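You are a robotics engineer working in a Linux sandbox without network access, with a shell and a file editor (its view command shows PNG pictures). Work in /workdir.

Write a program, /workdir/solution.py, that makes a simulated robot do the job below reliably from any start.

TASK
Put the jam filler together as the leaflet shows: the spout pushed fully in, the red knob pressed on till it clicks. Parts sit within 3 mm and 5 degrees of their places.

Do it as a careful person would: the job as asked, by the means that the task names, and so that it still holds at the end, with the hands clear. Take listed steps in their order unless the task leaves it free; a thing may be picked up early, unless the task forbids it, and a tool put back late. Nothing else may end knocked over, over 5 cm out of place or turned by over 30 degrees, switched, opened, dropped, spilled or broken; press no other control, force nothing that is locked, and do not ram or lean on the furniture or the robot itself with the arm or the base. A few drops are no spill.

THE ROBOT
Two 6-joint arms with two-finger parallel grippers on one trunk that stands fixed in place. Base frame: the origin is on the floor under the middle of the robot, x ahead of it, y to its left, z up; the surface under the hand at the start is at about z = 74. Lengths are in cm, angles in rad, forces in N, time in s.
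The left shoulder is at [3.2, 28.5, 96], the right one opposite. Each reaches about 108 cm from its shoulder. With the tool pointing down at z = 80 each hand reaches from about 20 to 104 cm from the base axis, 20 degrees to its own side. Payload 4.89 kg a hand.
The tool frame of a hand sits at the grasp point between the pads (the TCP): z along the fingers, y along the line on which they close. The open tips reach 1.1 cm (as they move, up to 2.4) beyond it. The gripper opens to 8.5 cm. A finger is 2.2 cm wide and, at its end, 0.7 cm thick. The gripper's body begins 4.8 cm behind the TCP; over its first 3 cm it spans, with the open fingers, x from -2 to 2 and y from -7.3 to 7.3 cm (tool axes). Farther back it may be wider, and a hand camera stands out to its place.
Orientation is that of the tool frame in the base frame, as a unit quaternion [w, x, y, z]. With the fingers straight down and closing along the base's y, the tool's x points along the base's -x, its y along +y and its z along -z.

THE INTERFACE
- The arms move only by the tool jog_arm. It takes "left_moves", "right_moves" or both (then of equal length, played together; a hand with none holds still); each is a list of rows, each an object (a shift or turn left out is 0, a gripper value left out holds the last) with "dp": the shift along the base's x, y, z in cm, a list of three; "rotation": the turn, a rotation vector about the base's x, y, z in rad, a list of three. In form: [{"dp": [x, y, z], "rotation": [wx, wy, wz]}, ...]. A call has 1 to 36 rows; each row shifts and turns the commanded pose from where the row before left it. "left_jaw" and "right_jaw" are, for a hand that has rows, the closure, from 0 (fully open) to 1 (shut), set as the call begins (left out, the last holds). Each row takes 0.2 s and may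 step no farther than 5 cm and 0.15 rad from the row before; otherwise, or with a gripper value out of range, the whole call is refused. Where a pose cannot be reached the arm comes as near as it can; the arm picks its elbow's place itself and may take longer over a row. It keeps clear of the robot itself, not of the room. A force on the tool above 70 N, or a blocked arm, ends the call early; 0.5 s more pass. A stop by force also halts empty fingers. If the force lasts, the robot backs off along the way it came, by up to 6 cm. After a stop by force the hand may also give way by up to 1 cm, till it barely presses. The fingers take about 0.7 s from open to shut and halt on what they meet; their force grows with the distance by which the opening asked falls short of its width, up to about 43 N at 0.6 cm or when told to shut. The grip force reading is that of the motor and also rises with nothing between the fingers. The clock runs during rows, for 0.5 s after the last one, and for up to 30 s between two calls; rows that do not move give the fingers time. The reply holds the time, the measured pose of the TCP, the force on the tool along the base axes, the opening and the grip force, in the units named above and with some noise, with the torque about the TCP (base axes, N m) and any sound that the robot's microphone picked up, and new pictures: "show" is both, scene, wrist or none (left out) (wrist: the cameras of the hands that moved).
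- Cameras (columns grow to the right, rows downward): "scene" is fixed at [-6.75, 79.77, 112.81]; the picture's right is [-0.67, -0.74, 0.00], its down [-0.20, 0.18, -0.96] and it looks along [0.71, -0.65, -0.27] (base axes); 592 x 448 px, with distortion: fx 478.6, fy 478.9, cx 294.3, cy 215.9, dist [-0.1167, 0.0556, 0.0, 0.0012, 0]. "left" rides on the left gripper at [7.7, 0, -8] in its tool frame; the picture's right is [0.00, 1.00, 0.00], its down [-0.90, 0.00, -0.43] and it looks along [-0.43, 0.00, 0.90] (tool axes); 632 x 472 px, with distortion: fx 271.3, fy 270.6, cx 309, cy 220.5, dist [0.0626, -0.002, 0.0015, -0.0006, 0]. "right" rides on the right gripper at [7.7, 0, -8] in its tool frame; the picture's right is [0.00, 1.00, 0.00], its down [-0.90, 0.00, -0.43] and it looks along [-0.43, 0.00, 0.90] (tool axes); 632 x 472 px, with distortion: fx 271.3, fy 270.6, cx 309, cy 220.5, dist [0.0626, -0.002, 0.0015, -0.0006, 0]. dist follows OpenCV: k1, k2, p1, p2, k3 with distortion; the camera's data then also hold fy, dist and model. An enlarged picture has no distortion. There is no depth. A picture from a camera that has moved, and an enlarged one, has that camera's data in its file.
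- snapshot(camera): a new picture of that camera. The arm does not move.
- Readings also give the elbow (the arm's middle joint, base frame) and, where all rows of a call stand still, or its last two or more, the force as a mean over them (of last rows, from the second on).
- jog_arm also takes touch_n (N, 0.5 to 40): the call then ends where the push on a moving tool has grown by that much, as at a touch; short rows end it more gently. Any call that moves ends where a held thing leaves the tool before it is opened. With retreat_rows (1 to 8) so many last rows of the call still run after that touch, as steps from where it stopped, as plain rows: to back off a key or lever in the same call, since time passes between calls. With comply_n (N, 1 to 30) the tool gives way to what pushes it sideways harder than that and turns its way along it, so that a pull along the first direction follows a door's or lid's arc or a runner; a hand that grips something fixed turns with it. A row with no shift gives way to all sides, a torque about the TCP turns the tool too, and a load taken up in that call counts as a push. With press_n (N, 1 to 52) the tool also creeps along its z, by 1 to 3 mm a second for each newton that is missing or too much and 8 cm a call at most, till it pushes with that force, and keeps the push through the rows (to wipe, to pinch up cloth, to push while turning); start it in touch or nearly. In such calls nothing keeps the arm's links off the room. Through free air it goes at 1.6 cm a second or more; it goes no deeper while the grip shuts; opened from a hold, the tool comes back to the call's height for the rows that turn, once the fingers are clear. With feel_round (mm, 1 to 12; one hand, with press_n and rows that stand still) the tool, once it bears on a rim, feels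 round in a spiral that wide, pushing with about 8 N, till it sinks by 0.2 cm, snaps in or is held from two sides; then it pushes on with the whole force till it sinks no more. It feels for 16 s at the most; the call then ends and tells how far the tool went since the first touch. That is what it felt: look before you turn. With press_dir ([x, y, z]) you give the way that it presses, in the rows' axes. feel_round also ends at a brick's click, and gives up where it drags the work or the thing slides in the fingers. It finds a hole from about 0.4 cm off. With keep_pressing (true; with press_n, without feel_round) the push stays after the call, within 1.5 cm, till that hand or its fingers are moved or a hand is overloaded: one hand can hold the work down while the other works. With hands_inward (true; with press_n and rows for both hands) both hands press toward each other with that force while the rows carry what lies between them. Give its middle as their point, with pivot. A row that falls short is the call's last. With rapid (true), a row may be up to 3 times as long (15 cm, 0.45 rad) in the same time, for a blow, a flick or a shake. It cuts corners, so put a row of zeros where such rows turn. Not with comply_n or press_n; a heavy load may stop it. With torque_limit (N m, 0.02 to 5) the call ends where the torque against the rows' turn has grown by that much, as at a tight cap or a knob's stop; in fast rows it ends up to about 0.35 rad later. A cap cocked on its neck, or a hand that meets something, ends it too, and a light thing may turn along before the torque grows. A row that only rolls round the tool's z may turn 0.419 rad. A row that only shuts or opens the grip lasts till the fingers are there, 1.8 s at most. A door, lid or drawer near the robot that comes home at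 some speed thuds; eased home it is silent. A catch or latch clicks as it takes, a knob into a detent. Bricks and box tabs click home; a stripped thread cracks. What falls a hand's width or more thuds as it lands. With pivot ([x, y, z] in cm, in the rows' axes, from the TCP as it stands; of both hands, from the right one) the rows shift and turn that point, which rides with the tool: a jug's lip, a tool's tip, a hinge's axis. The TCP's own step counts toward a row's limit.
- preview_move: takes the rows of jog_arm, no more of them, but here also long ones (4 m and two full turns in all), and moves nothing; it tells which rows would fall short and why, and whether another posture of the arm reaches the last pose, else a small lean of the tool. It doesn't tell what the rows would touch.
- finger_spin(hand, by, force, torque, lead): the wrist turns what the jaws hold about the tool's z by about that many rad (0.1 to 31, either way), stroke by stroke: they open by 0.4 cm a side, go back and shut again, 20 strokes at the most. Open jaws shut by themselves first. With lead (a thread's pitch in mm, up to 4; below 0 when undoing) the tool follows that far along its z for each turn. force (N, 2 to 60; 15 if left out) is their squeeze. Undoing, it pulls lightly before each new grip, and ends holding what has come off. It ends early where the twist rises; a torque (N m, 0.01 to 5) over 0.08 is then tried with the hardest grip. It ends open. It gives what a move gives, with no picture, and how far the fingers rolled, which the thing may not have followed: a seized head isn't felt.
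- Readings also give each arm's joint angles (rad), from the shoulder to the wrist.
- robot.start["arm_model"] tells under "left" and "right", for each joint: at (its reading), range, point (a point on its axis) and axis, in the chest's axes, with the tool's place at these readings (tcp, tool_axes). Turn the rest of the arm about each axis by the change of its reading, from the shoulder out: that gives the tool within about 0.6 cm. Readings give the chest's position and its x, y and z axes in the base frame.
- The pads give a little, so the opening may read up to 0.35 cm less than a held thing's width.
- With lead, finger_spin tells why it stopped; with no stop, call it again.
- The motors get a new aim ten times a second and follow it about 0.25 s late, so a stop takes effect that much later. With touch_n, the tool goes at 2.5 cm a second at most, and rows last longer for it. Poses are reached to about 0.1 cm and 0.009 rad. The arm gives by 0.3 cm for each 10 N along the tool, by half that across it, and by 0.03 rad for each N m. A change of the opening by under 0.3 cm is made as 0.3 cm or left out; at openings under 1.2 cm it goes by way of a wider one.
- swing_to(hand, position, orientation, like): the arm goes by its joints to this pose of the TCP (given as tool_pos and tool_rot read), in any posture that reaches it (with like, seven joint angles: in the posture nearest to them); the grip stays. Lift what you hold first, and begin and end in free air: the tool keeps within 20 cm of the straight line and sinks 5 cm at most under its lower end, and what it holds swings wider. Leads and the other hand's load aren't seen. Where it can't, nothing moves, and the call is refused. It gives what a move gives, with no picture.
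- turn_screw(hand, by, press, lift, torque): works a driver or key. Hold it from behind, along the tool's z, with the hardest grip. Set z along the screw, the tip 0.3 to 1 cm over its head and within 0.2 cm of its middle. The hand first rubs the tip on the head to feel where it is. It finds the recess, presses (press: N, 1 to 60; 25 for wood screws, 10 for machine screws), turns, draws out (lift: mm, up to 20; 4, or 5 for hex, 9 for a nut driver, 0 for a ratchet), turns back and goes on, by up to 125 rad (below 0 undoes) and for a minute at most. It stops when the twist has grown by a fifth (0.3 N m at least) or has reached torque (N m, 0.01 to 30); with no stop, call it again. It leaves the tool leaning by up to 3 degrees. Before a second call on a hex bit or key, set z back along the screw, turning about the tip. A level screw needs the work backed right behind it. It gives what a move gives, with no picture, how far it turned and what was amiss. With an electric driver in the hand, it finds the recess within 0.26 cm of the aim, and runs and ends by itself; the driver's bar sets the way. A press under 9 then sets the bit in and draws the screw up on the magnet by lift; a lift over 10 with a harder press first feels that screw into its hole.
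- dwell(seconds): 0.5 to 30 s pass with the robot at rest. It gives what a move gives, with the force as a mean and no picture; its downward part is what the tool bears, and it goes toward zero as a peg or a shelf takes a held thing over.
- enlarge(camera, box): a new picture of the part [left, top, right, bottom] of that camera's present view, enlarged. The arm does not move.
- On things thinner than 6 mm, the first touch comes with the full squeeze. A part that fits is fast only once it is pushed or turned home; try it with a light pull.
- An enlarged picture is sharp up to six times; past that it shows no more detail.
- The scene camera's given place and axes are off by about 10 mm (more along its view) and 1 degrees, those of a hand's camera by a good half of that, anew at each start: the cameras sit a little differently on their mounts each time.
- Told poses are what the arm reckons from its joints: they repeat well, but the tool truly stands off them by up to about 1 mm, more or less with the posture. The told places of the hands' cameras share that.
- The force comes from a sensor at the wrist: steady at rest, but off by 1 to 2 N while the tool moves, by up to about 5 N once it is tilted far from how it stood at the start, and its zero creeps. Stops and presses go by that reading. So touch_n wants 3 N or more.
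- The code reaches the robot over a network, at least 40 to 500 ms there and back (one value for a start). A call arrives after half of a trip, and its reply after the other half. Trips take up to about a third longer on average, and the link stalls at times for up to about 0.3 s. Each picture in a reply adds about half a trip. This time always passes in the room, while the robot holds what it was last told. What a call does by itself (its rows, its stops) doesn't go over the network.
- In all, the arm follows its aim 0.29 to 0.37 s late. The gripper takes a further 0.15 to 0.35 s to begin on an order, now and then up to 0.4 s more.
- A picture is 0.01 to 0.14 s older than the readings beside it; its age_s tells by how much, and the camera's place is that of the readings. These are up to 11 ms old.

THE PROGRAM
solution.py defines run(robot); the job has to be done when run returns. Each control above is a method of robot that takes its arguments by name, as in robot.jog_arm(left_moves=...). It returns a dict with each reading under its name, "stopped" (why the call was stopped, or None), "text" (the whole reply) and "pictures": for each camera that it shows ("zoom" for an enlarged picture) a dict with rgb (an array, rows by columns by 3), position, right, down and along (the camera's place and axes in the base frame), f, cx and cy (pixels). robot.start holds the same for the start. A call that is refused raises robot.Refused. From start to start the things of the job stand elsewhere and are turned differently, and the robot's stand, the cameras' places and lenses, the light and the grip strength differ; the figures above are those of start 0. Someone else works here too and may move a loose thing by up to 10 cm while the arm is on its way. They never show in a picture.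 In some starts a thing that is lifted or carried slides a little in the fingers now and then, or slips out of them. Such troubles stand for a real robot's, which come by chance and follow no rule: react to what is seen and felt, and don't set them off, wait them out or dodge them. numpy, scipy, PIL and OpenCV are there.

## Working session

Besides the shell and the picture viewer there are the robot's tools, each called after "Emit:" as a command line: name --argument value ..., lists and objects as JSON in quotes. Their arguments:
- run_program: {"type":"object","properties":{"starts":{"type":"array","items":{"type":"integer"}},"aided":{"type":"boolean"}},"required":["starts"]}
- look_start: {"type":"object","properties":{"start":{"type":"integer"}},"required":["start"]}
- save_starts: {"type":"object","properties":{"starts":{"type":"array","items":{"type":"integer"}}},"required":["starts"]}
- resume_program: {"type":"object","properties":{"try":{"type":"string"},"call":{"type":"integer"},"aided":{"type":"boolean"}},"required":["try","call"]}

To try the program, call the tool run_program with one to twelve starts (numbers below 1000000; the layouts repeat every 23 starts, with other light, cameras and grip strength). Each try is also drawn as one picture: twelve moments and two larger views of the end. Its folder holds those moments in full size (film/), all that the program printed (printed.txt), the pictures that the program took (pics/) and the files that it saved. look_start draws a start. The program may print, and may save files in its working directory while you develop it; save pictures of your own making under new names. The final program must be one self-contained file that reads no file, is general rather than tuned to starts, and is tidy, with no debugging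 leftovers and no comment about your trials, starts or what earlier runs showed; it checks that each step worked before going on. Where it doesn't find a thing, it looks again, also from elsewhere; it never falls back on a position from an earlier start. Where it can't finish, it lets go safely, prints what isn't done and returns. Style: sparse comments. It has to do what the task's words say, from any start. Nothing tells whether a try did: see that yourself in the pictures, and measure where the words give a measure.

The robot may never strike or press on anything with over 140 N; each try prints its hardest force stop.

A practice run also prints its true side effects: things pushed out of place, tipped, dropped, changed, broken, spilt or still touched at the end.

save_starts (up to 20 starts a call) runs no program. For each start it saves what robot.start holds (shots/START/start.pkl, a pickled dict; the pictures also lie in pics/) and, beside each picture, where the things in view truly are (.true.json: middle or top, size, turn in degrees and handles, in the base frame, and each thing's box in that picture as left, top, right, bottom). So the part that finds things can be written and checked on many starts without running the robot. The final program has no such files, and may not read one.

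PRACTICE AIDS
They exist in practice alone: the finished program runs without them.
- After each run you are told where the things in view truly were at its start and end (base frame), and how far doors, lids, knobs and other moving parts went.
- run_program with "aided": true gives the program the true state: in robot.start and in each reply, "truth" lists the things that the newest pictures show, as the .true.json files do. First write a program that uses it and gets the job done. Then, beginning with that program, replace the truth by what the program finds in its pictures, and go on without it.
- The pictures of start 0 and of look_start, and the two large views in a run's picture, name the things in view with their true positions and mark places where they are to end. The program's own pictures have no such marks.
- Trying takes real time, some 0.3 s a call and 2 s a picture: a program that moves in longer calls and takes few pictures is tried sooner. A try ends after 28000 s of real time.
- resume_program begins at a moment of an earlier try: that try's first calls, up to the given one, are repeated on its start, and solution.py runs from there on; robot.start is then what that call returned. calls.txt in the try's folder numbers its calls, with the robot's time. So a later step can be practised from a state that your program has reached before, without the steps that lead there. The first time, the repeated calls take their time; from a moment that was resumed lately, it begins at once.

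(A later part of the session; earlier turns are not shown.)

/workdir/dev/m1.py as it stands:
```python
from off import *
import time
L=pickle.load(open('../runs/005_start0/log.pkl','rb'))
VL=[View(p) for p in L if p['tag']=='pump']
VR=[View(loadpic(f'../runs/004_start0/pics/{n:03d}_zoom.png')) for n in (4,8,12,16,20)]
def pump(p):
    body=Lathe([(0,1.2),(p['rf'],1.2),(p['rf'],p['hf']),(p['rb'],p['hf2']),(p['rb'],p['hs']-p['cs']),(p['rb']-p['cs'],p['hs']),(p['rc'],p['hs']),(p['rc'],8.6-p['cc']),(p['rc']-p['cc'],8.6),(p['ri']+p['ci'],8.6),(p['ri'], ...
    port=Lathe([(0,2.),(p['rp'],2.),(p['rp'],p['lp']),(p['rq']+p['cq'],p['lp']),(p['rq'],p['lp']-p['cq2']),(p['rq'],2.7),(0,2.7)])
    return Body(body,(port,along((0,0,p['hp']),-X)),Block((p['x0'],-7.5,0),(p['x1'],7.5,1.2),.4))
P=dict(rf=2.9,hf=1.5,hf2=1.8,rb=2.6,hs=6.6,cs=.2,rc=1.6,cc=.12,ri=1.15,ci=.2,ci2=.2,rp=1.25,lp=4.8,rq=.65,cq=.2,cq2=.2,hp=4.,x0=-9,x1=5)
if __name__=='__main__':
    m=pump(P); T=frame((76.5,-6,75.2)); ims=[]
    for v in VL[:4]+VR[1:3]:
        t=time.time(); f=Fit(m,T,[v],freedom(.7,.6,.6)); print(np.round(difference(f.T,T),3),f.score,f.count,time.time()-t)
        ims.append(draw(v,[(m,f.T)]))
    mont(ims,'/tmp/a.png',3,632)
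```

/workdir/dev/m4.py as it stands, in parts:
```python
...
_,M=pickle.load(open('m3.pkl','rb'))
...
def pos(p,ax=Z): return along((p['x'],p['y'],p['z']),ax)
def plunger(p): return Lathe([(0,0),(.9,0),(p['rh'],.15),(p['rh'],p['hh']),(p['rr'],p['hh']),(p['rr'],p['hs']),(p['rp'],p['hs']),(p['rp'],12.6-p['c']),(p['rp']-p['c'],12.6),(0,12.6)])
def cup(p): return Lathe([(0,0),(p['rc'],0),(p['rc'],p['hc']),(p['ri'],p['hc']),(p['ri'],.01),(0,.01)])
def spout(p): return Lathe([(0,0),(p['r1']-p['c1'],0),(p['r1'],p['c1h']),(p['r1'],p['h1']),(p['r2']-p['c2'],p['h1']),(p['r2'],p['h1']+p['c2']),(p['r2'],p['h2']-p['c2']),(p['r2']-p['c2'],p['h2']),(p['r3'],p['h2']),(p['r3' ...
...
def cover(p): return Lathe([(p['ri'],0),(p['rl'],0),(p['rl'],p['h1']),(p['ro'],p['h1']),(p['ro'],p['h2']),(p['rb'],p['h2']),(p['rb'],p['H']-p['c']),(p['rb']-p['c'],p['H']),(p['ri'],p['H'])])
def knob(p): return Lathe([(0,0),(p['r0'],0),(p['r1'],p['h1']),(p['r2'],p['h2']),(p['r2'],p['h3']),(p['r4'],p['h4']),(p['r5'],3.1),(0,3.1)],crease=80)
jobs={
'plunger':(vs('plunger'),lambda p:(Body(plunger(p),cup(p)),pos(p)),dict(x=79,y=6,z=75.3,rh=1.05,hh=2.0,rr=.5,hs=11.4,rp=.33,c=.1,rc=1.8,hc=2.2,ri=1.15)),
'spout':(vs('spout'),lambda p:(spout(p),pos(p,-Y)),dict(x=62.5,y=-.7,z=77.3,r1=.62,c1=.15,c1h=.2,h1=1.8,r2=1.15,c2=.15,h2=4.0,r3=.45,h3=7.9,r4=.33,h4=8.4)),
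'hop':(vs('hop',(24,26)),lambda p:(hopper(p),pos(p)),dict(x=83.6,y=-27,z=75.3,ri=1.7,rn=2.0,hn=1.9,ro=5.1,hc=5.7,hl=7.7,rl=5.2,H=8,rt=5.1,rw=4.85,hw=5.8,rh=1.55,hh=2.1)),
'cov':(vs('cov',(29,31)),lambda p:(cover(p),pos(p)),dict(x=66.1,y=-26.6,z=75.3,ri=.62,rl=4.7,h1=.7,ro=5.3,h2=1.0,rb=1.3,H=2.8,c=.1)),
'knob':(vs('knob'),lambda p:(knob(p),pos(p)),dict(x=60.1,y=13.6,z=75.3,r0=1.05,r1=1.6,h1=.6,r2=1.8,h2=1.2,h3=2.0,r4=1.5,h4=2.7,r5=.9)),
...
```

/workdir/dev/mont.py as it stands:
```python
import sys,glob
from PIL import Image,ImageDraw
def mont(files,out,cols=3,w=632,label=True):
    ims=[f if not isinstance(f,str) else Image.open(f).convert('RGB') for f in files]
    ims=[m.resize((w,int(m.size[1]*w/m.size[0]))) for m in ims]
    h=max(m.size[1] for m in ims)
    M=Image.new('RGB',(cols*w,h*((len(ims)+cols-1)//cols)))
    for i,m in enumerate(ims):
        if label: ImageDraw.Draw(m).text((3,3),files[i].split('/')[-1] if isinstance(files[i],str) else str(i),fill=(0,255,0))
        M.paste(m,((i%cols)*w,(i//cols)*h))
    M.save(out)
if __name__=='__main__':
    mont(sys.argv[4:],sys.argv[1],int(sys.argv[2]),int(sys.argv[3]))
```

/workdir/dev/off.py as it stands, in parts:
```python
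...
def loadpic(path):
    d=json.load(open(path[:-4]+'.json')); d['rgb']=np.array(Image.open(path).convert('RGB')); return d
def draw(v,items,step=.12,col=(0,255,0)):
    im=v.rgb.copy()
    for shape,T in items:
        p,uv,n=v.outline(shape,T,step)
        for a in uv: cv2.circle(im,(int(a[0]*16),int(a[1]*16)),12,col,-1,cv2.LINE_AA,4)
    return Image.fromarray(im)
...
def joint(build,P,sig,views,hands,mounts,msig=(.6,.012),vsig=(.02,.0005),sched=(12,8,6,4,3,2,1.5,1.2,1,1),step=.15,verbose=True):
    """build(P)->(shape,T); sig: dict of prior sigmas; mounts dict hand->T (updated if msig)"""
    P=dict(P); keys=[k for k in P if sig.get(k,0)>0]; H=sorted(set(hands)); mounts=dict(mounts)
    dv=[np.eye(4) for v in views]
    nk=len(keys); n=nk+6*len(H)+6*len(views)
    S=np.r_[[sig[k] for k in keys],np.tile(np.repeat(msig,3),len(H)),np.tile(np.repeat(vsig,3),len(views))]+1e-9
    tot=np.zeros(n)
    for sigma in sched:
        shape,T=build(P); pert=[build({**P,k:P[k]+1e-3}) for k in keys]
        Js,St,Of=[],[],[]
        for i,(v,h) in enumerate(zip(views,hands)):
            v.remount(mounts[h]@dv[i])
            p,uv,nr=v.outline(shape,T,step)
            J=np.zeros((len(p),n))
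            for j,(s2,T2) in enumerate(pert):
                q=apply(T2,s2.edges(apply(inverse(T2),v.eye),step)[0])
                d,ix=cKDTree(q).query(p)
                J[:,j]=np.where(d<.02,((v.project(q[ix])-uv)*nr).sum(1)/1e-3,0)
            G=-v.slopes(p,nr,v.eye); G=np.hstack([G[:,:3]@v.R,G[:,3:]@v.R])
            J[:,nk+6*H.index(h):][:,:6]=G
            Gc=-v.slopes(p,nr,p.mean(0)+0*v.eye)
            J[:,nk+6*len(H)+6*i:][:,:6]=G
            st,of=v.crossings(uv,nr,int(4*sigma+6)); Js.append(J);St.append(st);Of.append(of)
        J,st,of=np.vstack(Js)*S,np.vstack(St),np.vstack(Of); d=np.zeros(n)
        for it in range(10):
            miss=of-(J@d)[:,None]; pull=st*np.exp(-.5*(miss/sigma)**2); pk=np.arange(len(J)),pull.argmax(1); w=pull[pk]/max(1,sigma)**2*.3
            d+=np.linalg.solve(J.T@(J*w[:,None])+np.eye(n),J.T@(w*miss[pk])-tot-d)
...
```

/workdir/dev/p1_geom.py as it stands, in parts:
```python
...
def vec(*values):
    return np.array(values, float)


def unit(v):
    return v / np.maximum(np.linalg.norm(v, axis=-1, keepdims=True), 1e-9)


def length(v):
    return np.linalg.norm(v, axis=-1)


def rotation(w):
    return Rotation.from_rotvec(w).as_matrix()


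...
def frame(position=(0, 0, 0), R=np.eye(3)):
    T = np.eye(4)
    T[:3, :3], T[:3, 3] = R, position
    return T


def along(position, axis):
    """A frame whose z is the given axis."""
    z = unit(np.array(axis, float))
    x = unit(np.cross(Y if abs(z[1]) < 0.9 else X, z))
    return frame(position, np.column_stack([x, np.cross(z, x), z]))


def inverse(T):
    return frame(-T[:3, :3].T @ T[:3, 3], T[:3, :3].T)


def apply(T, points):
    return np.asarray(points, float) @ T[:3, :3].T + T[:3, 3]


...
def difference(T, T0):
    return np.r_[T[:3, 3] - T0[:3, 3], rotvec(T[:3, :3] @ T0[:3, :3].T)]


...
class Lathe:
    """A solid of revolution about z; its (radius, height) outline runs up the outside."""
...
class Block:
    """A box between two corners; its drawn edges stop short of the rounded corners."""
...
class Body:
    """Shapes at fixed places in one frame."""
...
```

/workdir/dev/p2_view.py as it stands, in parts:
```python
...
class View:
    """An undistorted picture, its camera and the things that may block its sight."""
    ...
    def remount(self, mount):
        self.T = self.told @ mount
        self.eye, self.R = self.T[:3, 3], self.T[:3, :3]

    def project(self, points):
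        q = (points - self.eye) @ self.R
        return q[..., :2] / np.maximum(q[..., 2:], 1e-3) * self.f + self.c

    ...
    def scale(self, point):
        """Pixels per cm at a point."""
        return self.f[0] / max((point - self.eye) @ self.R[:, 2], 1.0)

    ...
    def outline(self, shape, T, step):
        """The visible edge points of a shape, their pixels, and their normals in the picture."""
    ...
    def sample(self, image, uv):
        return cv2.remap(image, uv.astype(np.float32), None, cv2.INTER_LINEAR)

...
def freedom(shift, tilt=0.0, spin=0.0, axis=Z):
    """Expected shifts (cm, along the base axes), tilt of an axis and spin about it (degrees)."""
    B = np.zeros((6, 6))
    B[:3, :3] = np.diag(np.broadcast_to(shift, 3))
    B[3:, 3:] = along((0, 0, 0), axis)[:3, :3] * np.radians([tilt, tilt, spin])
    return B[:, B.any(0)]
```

View /tmp/a.png

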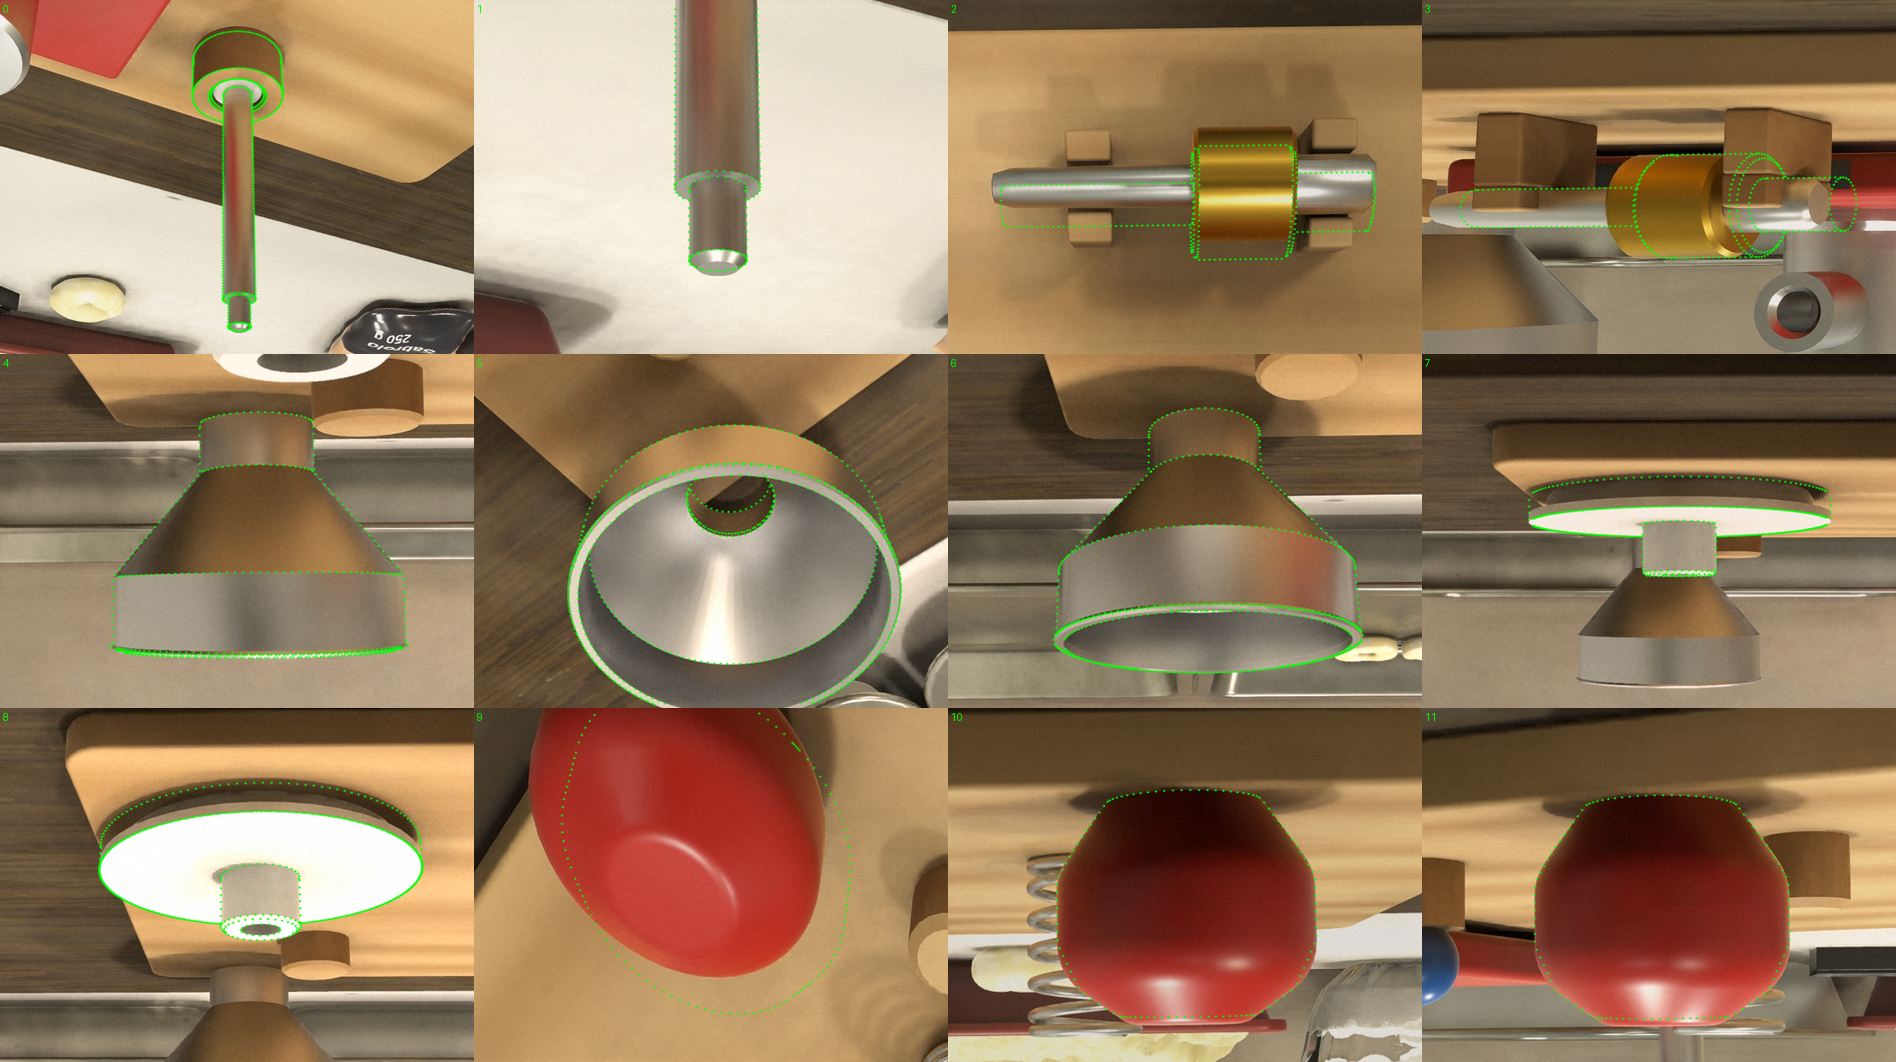

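```bash
cd /workdir/dev; cat > ba.py <<'E'
from off import *
from scipy.optimize import least_squares
L=pickle.load(open('../runs/005_start0/log.pkl','rb'))
s=pickle.load(open('../shots/0/start.pkl','rb'))
for h in ['left','right']:
    pics=[p for p in L if p['tag']=='base' and p['hand']==h]+[s['pictures'][h]]
    if h=='right': pics+=[loadpic(f) for f in sorted(glob.glob('../runs/004_start0/pics/*_right.png'))[1:]]
    V=[View(p) for p in pics]
    sift=cv2.SIFT_create(contrastThreshold=.015)
    F=[sift.detectAndCompute(cv2.resize(cv2.cvtColor(v.rgb,cv2.COLOR_RGB2GRAY),None,fx=2,fy=2,interpolation=cv2.INTER_CUBIC),None) for v in V]
    A=[]
    for i,j in itertools.combinations(range(len(V)),2):
        if length(V[i].eye-V[j].eye)<3: continue
        m=cv2.BFMatcher().knnMatch(F[i][1],F[j][1],k=2)
        for a,b in m:
            if a.distance<.7*b.distance:
                p,q=np.array(F[i][0][a.queryIdx].pt)/2-.375,np.array(F[j][0][a.trainIdx].pt)/2-.375
                if length(p-q)>8: A.append((i,j,*p,*q))
    A=np.array(A); I,J=A[:,0].astype(int),A[:,1].astype(int)
    def res(x,free):
        m=frame(x[:3],rotation(x[3:6])); Ts=np.array([v.told@m for v in V]); f=V[0].f*(1+x[6]*free)
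        def ray(i,uv):
            q=(uv-V[0].c-x[7:9]*free)/f; return np.einsum('nij,nj->ni',Ts[i,:3,:3],unit(np.c_[q,np.ones(len(q))]))
        a,b=ray(I,A[:,2:4]),ray(J,A[:,4:6]); t=unit(Ts[J,:3,3]-Ts[I,:3,3])
        return np.r_[(np.cross(a,b)*t).sum(1)/np.sqrt(length(np.cross(t,a))**2+length(np.cross(t,b))**2)*270,x[6:]*1e-3]
    for free in (0,1):
        x=np.zeros(9)
        for fs in (4,2,1,.5): r=least_squares(res,x,args=(free,),loss='cauchy',f_scale=fs,x_scale=[1,1,1,.02,.02,.02,.02,3,3]); x=r.x
        print(h,len(A),(abs(r.fun)<.7).sum(),'cost',round(r.cost,1),np.round(x,4))
E
python3 ba.py; cat ../runs/004_start0/pics/008_zoom.json; echo; cat ../runs/004_start0/pics/007_right.json
```

```text
left 834 47 cost 841.9 [ 0.9209 -0.3938  2.5783 -0.0089 -0.0392  0.0548  0.      0.      0.    ]
left 834 836 cost 0.8 [ 953332.4572  337956.5499 -252928.2489      -0.1382      -1.3572       0.7477    7377.7267      -0.3265      -0.2017]
right 1595 130 cost 1663.7 [-0.2939 -0.2541  0.9361  0.0001 -0.0108  0.0089  0.      0.      0.    ]
right 1595 1597 cost 0.9 [1018722.7807  147475.4014  -75289.2729      -0.3142      -1.4911       0.5644    9753.2027       0.0117       0.0222]
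{"position": [63.86, -6.11, 103.54], "right": [-0.0009, 1.0, 0.0016], "down": [0.9031, 0.0002, 0.4293], "along": [0.4293, 0.0019, -0.9031], "f": 1114.3, "cx": 317.7, "cy": 236.3, "age_s": 0.041}
{"position": [63.86, -6.11, 103.54], "right": [-0.0008, 1.0, 0.0017], "down": [0.903, 0.0001, 0.4295], "along": [0.4295, 0.0019, -0.903], "f": 271.3, "cx": 309.0, "cy": 220.5, "fy": 270.6, "dist": [0.0626, -0.002, 0.0015, -0.0006, 0], "model": "radial", "age_s": 0.027}
```

```bash
cd /workdir/dev; cat > m5.py <<'E'
from m4 import *
from m1 import pump
from scipy.optimize import least_squares
PP=dict(rf=3.0,hf=1.6,hf2=1.92,rb=2.7,hs=6.92,cs=.21,rc=1.655,cc=.155,ri=1.13,ci=.16,ci2=.17,rp=1.245,lp=4.82,rq=.648,cq=.19,cq2=.19,hp=4.53,x0=-8.5,x1=5.5)
# per-view fits give the bearing of each thing; solve mount+focal from bearings only
items={'pump':(pump(PP),frame((76,-6,75.2))),
 'spout':(spout(jobs['spout'][2]),along((62.5,-.7,77.2),-Y)),
 'knob':(knob(dict(r0=1.1,r1=1.56,h1=.63,r2=1.8,h2=1.1,h3=2.0,r4=1.5,h4=2.68,r5=.95)),frame((60.1,13.6,75.2))),
 'ball':(Lathe([(.8*np.sin(a)*(0<a<3.14),-.8*np.cos(a)) for a in np.linspace(0,np.pi,19)]),frame((64,7,77))),
 'plunger':(Body(plunger(dict(rh=1.05,hh=1.9,rr=.6,hs=11.45,rp=.4,c=.12)),cup(dict(rc=1.9,hc=1.95,ri=1.2))),frame((79,6,75.2)))}
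obs=[]
pics=[p for p in L if p['hand']=='left' and p['tag'] in items]
for p in pics:
    v=View(p,M['l']); sh,T=items[p['tag']]
    f=max((Fit(sh,T,[v],freedom(.5,.3,.3),points=500) for _ in range(3)),key=lambda f:f.score)
    q=apply(inverse(v.T),f.centre)
    print(p['tag'],round(f.score,2),np.round(f.centre-apply(T,sh.centre),2),np.round(q,1))
    if f.score>.3: obs.append((p['tag'],v.told,q))
names=list(items)
for free in (0,1):
    def res(x):
        m=frame(x[:3],rotation(x[3:6])); out=[]
        for n,told,q in obs:
            c=apply(items[n][1],items[n][0].centre)+x[7+3*names.index(n):][:3]
            e=apply(inverse(told@m),c)
            out+=list((e[:2]/e[2]*(1+x[6]*free)-q[:2]/q[2])*e[2])
        return np.r_[out,x[6]*.01,x[7:]*.05]
    r=least_squares(res,np.zeros(7+3*len(names)),loss='soft_l1',f_scale=.03)
    print(free,r.cost,np.round(r.x[:7],4),np.round(r.x[7:].reshape(-1,3),2).tolist(),np.round(r.fun[:2*len(obs)].std(),3))
E
python3 m5.py
```

```text
pump 0.67 [ 0.05 -0.    0.2 ] [-0.1  1.6 28. ]
spout 0.28 [-0.44  0.18  0.12] [  1.  -12.6  26.1]
pump 0.7 [ 0.09 -0.03  0.14] [ 0.1  1.1 28.7]
spout 0.36 [-0.93 -0.03  0.56] [ 1.1 -8.3 17.4]
pump 0.73 [ 0.05 -0.01  0.19] [ 0.8  1.  28.1]
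spout 0.33 [-0.38  0.53  0.44] [-11.2  -5.7  24.2]
pump 0.72 [ 0.04 -0.03  0.13] [-0.8  1.1 29.9]
spout 0.29 [-0.4  -0.52  0.9 ] [10.2 -7.2 26.8]
pump 0.66 [ 0.04 -0.    0.19] [ 0.9  0.2 28.4]
spout 0.36 [0.44 0.59 0.99] [-11.2   3.3  33.1]
plunger 0.51 [-0.39 -0.03  0.24] [-0.1 -0.9 33. ]
plunger 0.57 [-0.94 -0.03  0.34] [-0.1 -1.  32.4]
knob 0.34 [-0.68  0.11 -0.  ] [  7.6 -12.3  16.7]
plunger 0.52 [-0.41 -0.27  0.36] [ 0.1 -0.9 32.9]
plunger 0.67 [-0.7  -0.43  0.47] [ 0.1 -0.9 32.6]
knob 0.38 [-0.74 -0.25  0.25] [ 16.1 -11.7  24.1]
plunger 0.48 [-0.65  0.55  0.51] [-0.1 -0.6 32.4]
plunger 0.61 [-0.71  0.61  0.34] [-0.1 -0.8 32.4]
knob 0.34 [-0.65  0.44  0.13] [ -6.5 -12.1  16.1]
knob 0.52 [-0.88  0.01  0.06] [ 1.5 -0.  22.1]
ball 0.65 [-0.93 -0.    0.1 ] [-5.1  0.7 25.9]
spout 0.31 [-1.08  0.04  0.1 ] [-17.    0.9  24.2]
knob 0.53 [-0.83  0.43  0.1 ] [ 0.6  0.  21.6]
ball 0.61 [-0.93  0.49  0.12] [-3.7  0.9 27.8]
spout 0.28 [-0.72  0.32  0.07] [-15.2   1.5  31.7]
0 0.010979780875102568 [ 0.0927 -0.2559  0.1744  0.0069 -0.0046  0.0096  0.    ] [[0.01, -0.03, 0.15], [0.01, 0.0, -0.01], [0.1, -0.0, -0.02], [0.08, 0.01, 0.02], [0.03, -0.04, 0.07]] 0.029
1 0.009392374077822414 [ 0.082  -0.2153 -0.0304  0.0084 -0.0041  0.0109  0.0105] [[0.0, -0.03, 0.14], [0.05, 0.01, -0.04], [0.09, 0.01, -0.01], [0.09, 0.02, 0.01], [0.03, -0.04, 0.06]] 0.028
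```

```bash
cd /workdir/dev; python3 - <<'E'
s=open('off.py').read()
s=s.replace("""        shape,T=build(P); pert=[build({**P,k:P[k]+1e-3}) for k in keys]
""","""        cache={}
""").replace("""            v.remount(mounts[h]@dv[i])
            p,uv,nr=v.outline(shape,T,step)""","""            v.remount(mounts[h]@dv[i])
            tag=getattr(v,'tag',None)
            if tag not in cache:
                b=(lambda p:build(p,tag)) if tag else build
                cache[tag]=b(P),[b({**P,k:P[k]+1e-3}) if not tag or k.startswith(tag+'_') else None for k in keys]
            (shape,T),pert=cache[tag]
            step=12/v.scale(apply(T,shape.centre))*.6
            p,uv,nr=v.outline(shape,T,step)""").replace("""for j,(s2,T2) in enumerate(pert):
""","""for j,pp in enumerate(pert):
                if pp is None: continue
                s2,T2=pp
""")
open('off.py','w').write(s)
E
cat > m6.py <<'E'
from m4 import *
def pump(p):
    body=Lathe([(0,1.2),(p['rf'],1.2),(p['rf'],p['hf']),(p['rb'],p['hf2']),(p['rb'],p['hs']-p['cs']),(p['rb']-p['cs'],p['hs']),(p['rc'],p['hs']),(p['rc'],8.6-p['cc']),(p['rc']-p['cc'],8.6),(p['ri']+p['ci'],8.6),(p['ri'],8.6-p['ci2']),(p['ri'],2.5),(0,2.5)])
    port=Lathe([(0,2.),(p['rp'],2.),(p['rp'],p['lp']),(p['rq']+p['cq'],p['lp']),(p['rq'],p['lp']-p['cq2']),(p['rq'],2.7),(0,2.7)])
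    return Body(body,(port,along((0,0,p['hp']),-X)))
def hopper(p): return Lathe([(p['ri'],0),(p['rn'],0),(p['rn'],p['hn']),(p['ro'],p['hc']),(p['ro'],p['hl']),(p['rl'],p['hl']+.02),(p['rl'],8),(p['rw'],8),(p['rw'],p['hw']),(p['ri'],p['hh'])])
B={'pump':lambda p:(pump(p),frame((p['x'],p['y'],p['z']))),
 'spout':lambda p:(spout(p),pos(p,-Y)),'knob':lambda p:(knob(p),pos(p)),'plunger':lambda p:(Body(plunger(p),cup(p)),pos(p)),
 'hop':lambda p:(hopper(p),pos(p)),'cov':lambda p:(cover(p),pos(p)),
 'ball':lambda p:(Lathe([(p['r']*np.sin(a)*(0<a<3.14),-p['r']*np.cos(a)) for a in np.linspace(0,np.pi,19)]),pos(p))}
D={'pump':dict(x=76,y=-6.03,z=75.2,rf=2.9,hf=1.85,hf2=2.15,rb=2.6,hs=7.,cs=.2,rc=1.6,cc=.15,ri=1.1,ci=.15,ci2=.15,rp=1.2,lp=4.65,rq=.625,cq=.18,cq2=.18,hp=4.7),
'plunger':dict(x=79.02,y=5.97,z=75.2,rh=1.05,hh=1.9,rr=.6,hs=11.5,rp=.4,c=.12,rc=1.9,hc=2.0,ri=1.2),
'spout':dict(x=62.5,y=-.7,z=77.2,r1=.6,c1=.15,c1h=.2,h1=1.8,r2=1.15,c2=.15,h2=4.0,r3=.43,h3=7.9,r4=.33,h4=8.4),
'hop':dict(x=83.58,y=-27.03,z=75.2,ri=1.66,rn=2.05,hn=1.8,ro=5.1,hc=5.5,hl=7.85,rl=5.2,rw=4.85,hw=5.5,hh=1.8),
'cov':dict(x=66.1,y=-26.63,z=75.2,ri=.65,rl=4.75,h1=.7,ro=5.3,h2=1.0,rb=1.3,H=2.8,c=.1),
'knob':dict(x=60.18,y=13.6,z=75.2,r0=1.1,r1=1.5,h1=.6,r2=1.8,h2=1.1,h3=2.0,r4=1.5,h4=2.65,r5=.95),
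'ball':dict(x=64.05,y=7,z=77,r=.8)}
def build(P,tag): return B[tag]({k[len(tag)+1:]:v for k,v in P.items() if k.startswith(tag+'_')})
P={f'{t}_{k}':v for t in D for k,v in D[t].items()}
V,H=[],[]
for p in L:
    if p['tag'] in D: v=View(p); v.tag=p['tag']; V.append(v); H.append(p['hand'][0])
for n,t,h in [(4,'pump','r'),(8,'pump','r'),(9,'spout','r'),(12,'pump','r'),(16,'pump','r'),(20,'pump','r'),(24,'hop','r'),(26,'hop','r'),(29,'cov','r'),(31,'cov','r'),(36,'knob','l'),(37,'ball','l'),(38,'spout','l')]:
    v=View(loadpic(f'../runs/004_start0/pics/{n:03d}_zoom.png')); v.tag=t; V.append(v); H.append(h)
if __name__=='__main__':
    M={'l':frame((.09,-.256,.17),rotation(vec(.0069,-.0046,.0096))),'r':M['r']@frame((0,0,.85))}
    sig={k:.15 if k[-2:] in('_x','_y','_z') else 0 for k in P}
    P,M=joint(build,P,sig,V,H,M,sched=(8,6,4,3),vsig=(.03,.001))
    sig={k:.15 if k[-2:] in('_x','_y','_z') else .04 for k in P}
    P,M=joint(build,P,sig,V,H,M,sched=(2.5,2,1.5,1.2,1,1),vsig=(.03,.001),verbose=False)
    for t in D: print(t,{k:round(float(P[f'{t}_{k}']),2) for k in D[t]})
    for h in M: print(h,np.round(difference(M[h],np.eye(4)),4))
    pickle.dump((P,M),open('m6.pkl','wb'))
    pick=[[v for v in V if v.tag==t][i] for t,i in [('pump',1),('plunger',3),('spout',0),('spout',5),('hop',0),('cov',0),('knob',2),('knob',3)]]
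    mont([draw(v,[build(P,v.tag)],step=.12 if v.tag not in('hop','cov') else .25) for v in pick],'/tmp/a.png',4,474)
E
time python3 m6.py | cut -c1-900
```

```text
score 0.793 {'pump_x': 75.995, 'pump_y': -6.052, 'pump_z': 75.184, 'plunger_x': 79.053, 'plunger_y': 5.954, 'plunger_z': 75.231, 'spout_x': 62.49, 'spout_y': -0.712, 'spout_z': 77.229, 'hop_x': 83.558, 'hop_y': -27.061, 'hop_z': 75.15, 'cov_x': 66.064, 'cov_y': -26.67, 'cov_z': 75.196, 'knob_x': 60.12, 'knob_y': 13.588, 'knob_z': 75.211, 'ball_x': 64.032, 'ball_y': 6.988, 'ball_z': 77.024}
l [ 0.0027 -0.188   0.0882  0.0092 -0.0019  0.009 ]
r [-0.3612 -0.1069  0.6965  0.0007 -0.0099  0.0081]
view err [[-0.02, -0.018, -0.005], [-0.01, -0.006, 0.003], [-0.002, -0.017, -0.017], [0.017, -0.004, 0.009], [-0.009, -0.012, 0.001], [-0.001, -0.002, 0.004], [0.007, -0.007, -0.008], [0.013, 0.013, 0.005], [0.025, 0.009, 0.0], [0.006, 0.021, 0.008], [0.004, -0.031, -0.002], [-0.002, 0.016, -0.0], [0.008, -0.0, -0.001], [-0.005, -0.004, -0.008], [-0.01, 0.019, -0.003], [0.001, 0.018, 0.003], [0.008, -0.026, -0.003], [0.003, 0.018, -0.001], [0.016, -0.005, 0.008], [0.002, 0.013, -0.006], [0.002, -0.0, -0.001], [-0.002, 0.01, 0.007], [-0.014, -0.005, -0.008], [-0.011, -0.008, -0.001], [-0.02, 0.01, -0.003], [0.006, 0.011, 0.002], [0.004, 0.01, 0.001], [-0.011, -0.011, -0.001], [0.001, -0.025, 0.016], [-0.038, 0.022, 0.008], [-0.004, -0.027, -0.012], [0.007, 0.015, 0.014], [0.007, 0.005, 0.001], [0.016, 0.008, 0.006], [0.001, 0.009, -0.007], [-0.011, 0.023, -0.001], [0.022, -0.014, -0.001],
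pump {'x': 76.01, 'y': -6.04, 'z': 75.2, 'rf': 2.9, 'hf': 1.87, 'hf2': 2.19, 'rb': 2.61, 'hs': 6.99, 'cs': 0.2, 'rc': 1.6, 'cc': 0.15, 'ri': 1.1, 'ci': 0.15, 'ci2': 0.16, 'rp': 1.2, 'lp': 4.67, 'rq': 0.62, 'cq': 0.18, 'cq2': 0.19, 'hp': 4.69}
plunger {'x': 79.03, 'y': 5.97, 'z': 75.21, 'rh': 1.01, 'hh': 1.98, 'rr': 0.6, 'hs': 11.4, 'rp': 0.4, 'c': 0.12, 'rc': 1.9, 'hc': 2.18, 'ri': 1.21}
spout {'x': 62.49, 'y': -0.71, 'z': 77.2, 'r1': 0.6, 'c1': 0.15, 'c1h': 0.17, 'h1': 1.8, 'r2': 1.15, 'c2': 0.1, 'h2': 4.01, 'r3': 0.42, 'h3': 7.89, 'r4': 0.3, 'h4': 8.42}
hop {'x': 83.56, 'y': -27.05, 'z': 75.2, 'ri': 1.65, 'rn': 2.06, 'hn': 1.8, 'ro': 5.12, 'hc': 5.5, 'hl': 7.88, 'rl': 5.12, 'rw': 4.84, 'hw': 5.5, 'hh': 1.75}
cov {'x': 66.11, 'y': -26.67, 'z': 75.19, 'ri': 0.65, 'rl': 4.6, 'h1': 0.69, 'ro': 5.31, 'h2': 0.99, 'rb': 1.31, 'H': 2.8, 'c': 0.1}
knob {'x': 60.1, 'y': 13.6, 'z': 75.18, 'r0': 1.09, 'r1': 1.52, 'h1': 0.6, 'r2': 1.8, 'h2': 1.12, 'h3': 2.11, 'r4': 1.6, 'h4': 2.53, 'r5': 0.82}
ball {'x': 64.01, 'y': 6.99, 'z': 77.04, 'r': 0.79}
l [-0.0032 -0.2603  0.0568  0.0066 -0.0013  0.009 ]
r [-0.371  -0.0479  0.701   0.0022 -0.0093  0.0077]
real	0m57.520s
user	0m48.467s
sys	0m21.773s
```

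View /tmp/a.png

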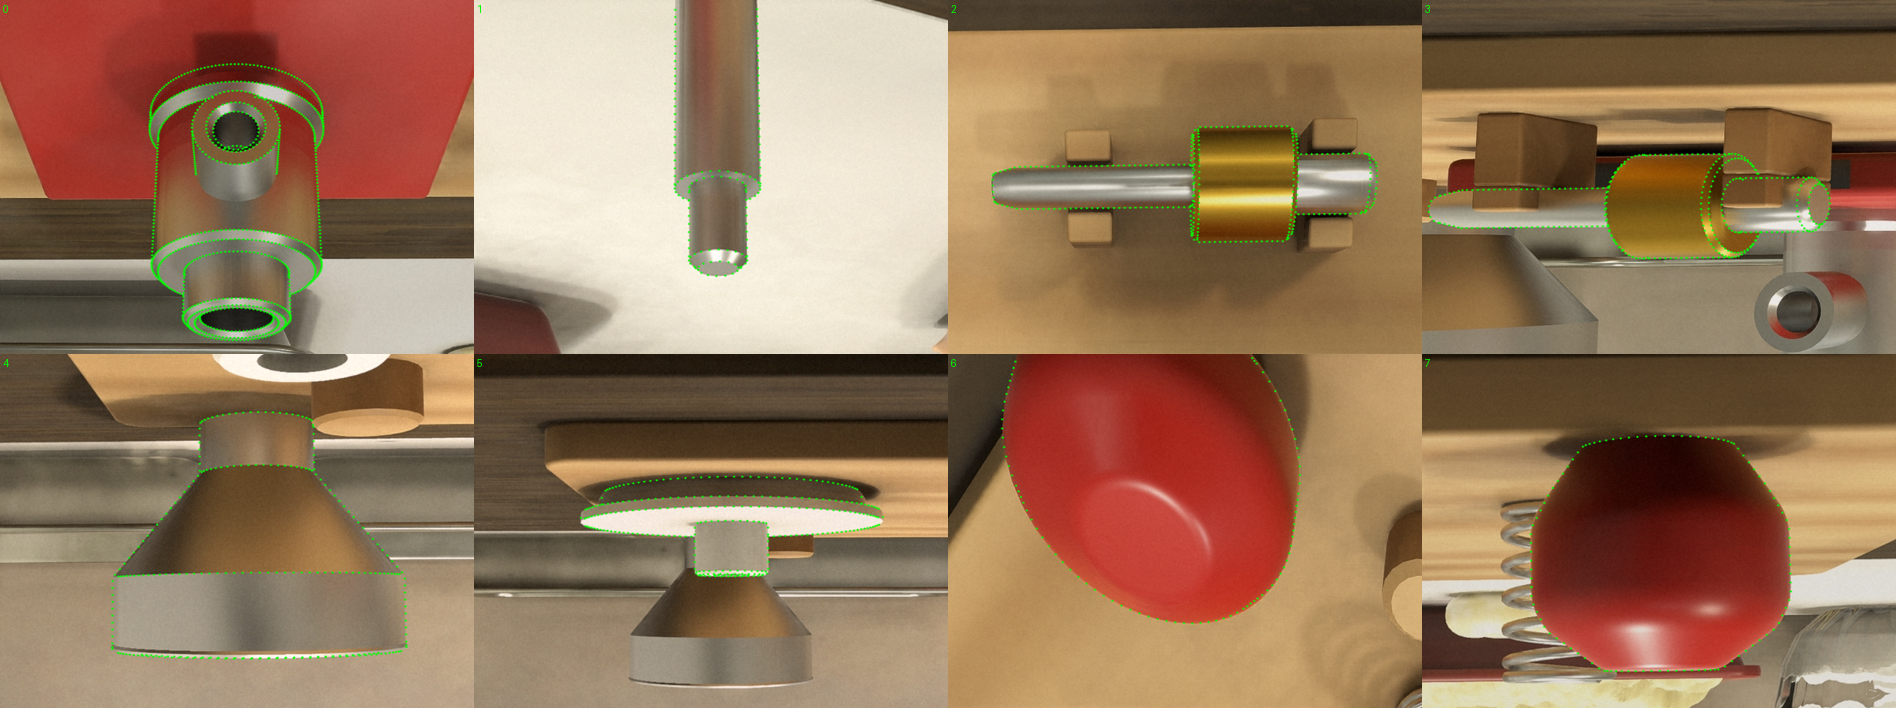

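```bash
cd /workdir/dev; cat > m7.py <<'E'
from off import *
P,M=pickle.load(open('m6.pkl','rb'))
L=pickle.load(open('../runs/005_start0/log.pkl','rb'))
s=pickle.load(open('../shots/0/start.pkl','rb'))
def vw(p,h=None): return View(p,M[(h or p['hand'])[0]])
def ortho(v,z,x0,x1,y0,y1,k=8):
    xs,ys=np.meshgrid(np.arange(x1,x0,-1/k),np.arange(y1,y0,-1/k),indexing='ij')
    im=v.sample(v.rgb,v.project(np.dstack([xs,ys,0*xs+z])))
    for x in range(int(np.ceil(x0/10))*10,int(x1),10):
        cv2.line(im,(0,int((x1-x)*k)),(9999,int((x1-x)*k)),(0,255,255),1); cv2.putText(im,str(x),(0,int((x1-x)*k)-2),0,.4,(0,255,0))
    for y in range(int(np.ceil(y0/10))*10,int(y1),10):
        cv2.line(im,(int((y1-y)*k),0),(int((y1-y)*k),9999),(0,255,255),1); cv2.putText(im,str(y),(int((y1-y)*k)+2,12),0,.4,(0,255,0))
    return Image.fromarray(im)
if __name__=='__main__':
    r3=vw(loadpic('../runs/004_start0/pics/007_right.png'),'r')
    ims=[ortho(vw(s['pictures']['right'],'r'),74,45,125,-80,20,9),ortho(vw(s['pictures']['left'],'l'),74,45,125,-25,75,9)]
    ims+=[Image.fromarray(vw(L[i]).rgb) for i in (47,49)]
    mont(ims,'/tmp/a.png',2,900)
E
python3 m7.py
```

```text
(no output)
```

View /tmp/a.png

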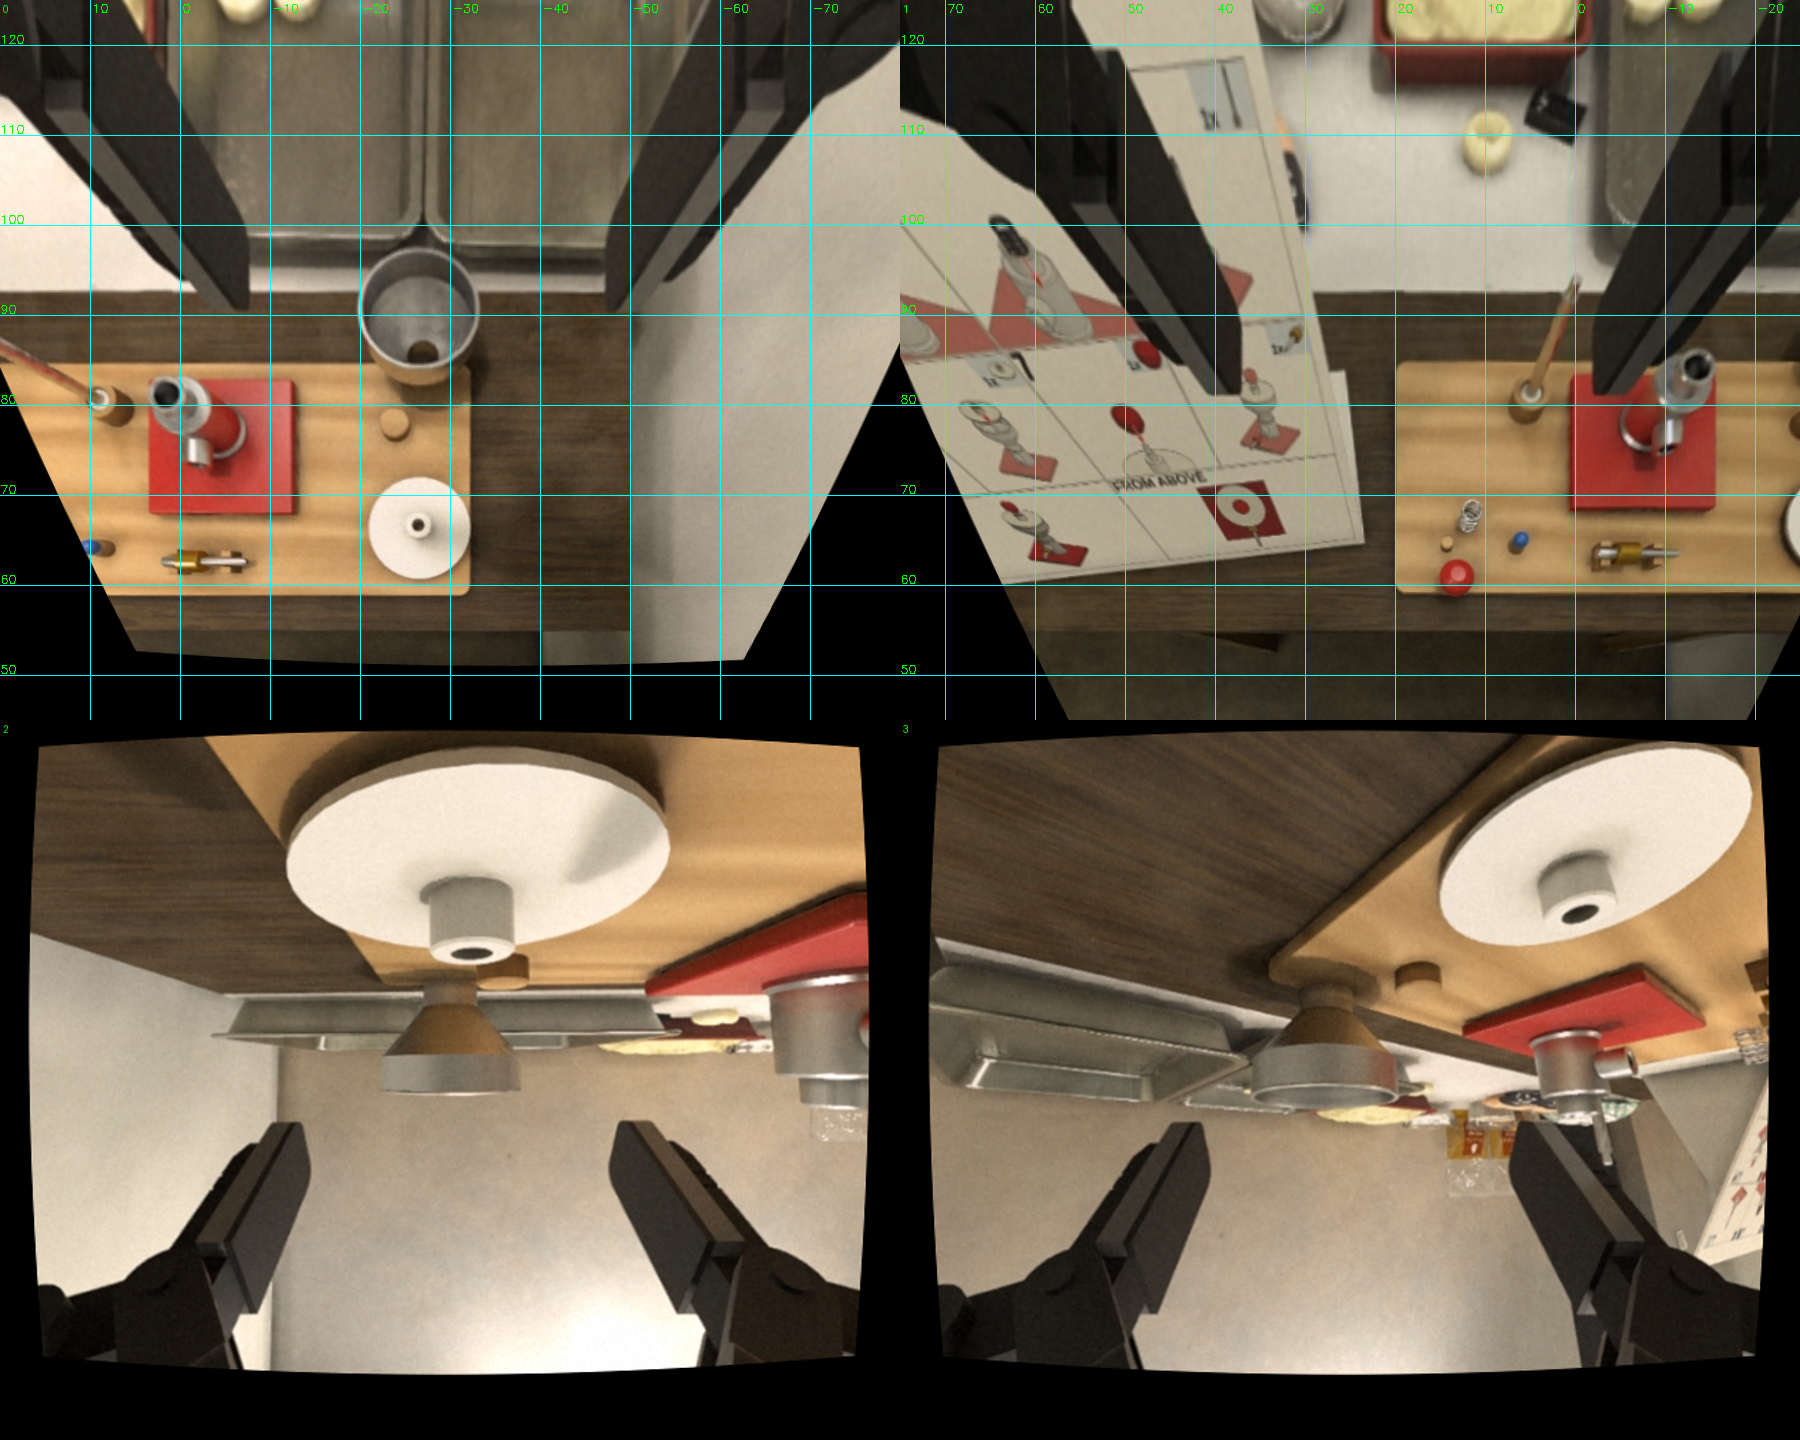

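```bash
cd /workdir/dev; cat > m8.py <<'E'
from m7 import *
ims=[]
for i in (0,8,15):
    s=pickle.load(open(f'../shots/{i}/start.pkl','rb'))
    ims.append(ortho(View(s['pictures']['right'],M['r'] if i==0 else np.eye(4)),0,0,100,-100,0,4.7))
s=pickle.load(open('../shots/0/start.pkl','rb'))
def cyl(r,h): return Lathe([(0,0),(r,0),(r,h),(0,h)])
O=frame((76,-6,75.2))
fix=Body(Block((-17,-26,-1.2),(8,26,0),1),(cyl(1.5,1.3),frame((1.,-18,0))),(cyl(.75,1.3),frame((-11.5,20,0))),(cyl(.9,1.3),frame((-12,13,0))),
  Block((-8.5,-7.5,0),(5.5,7.5,1.5),.3),Block((-14.7,4.1,0),(-12.3,5.1,2.2)),Block((-14.6,-1.3,0),(-12.4,-.3,2.2)),
  Block((18.5,-44,-1.2),(50,4,3.8)))
ims.append(draw(vw(L[47]),[(fix,O)],.15))
for i in (2,31,30,49,12,3):
    ims.append(draw(vw(L[i]),[(fix,O)],.06 if i in(2,31,30) else .15))
ims+=[Image.fromarray(L[i]['rgb']) for i in (28,17)]
mont(ims,'/tmp/a.png',4,474)
E
python3 m8.py
```

```text
(no output)
```

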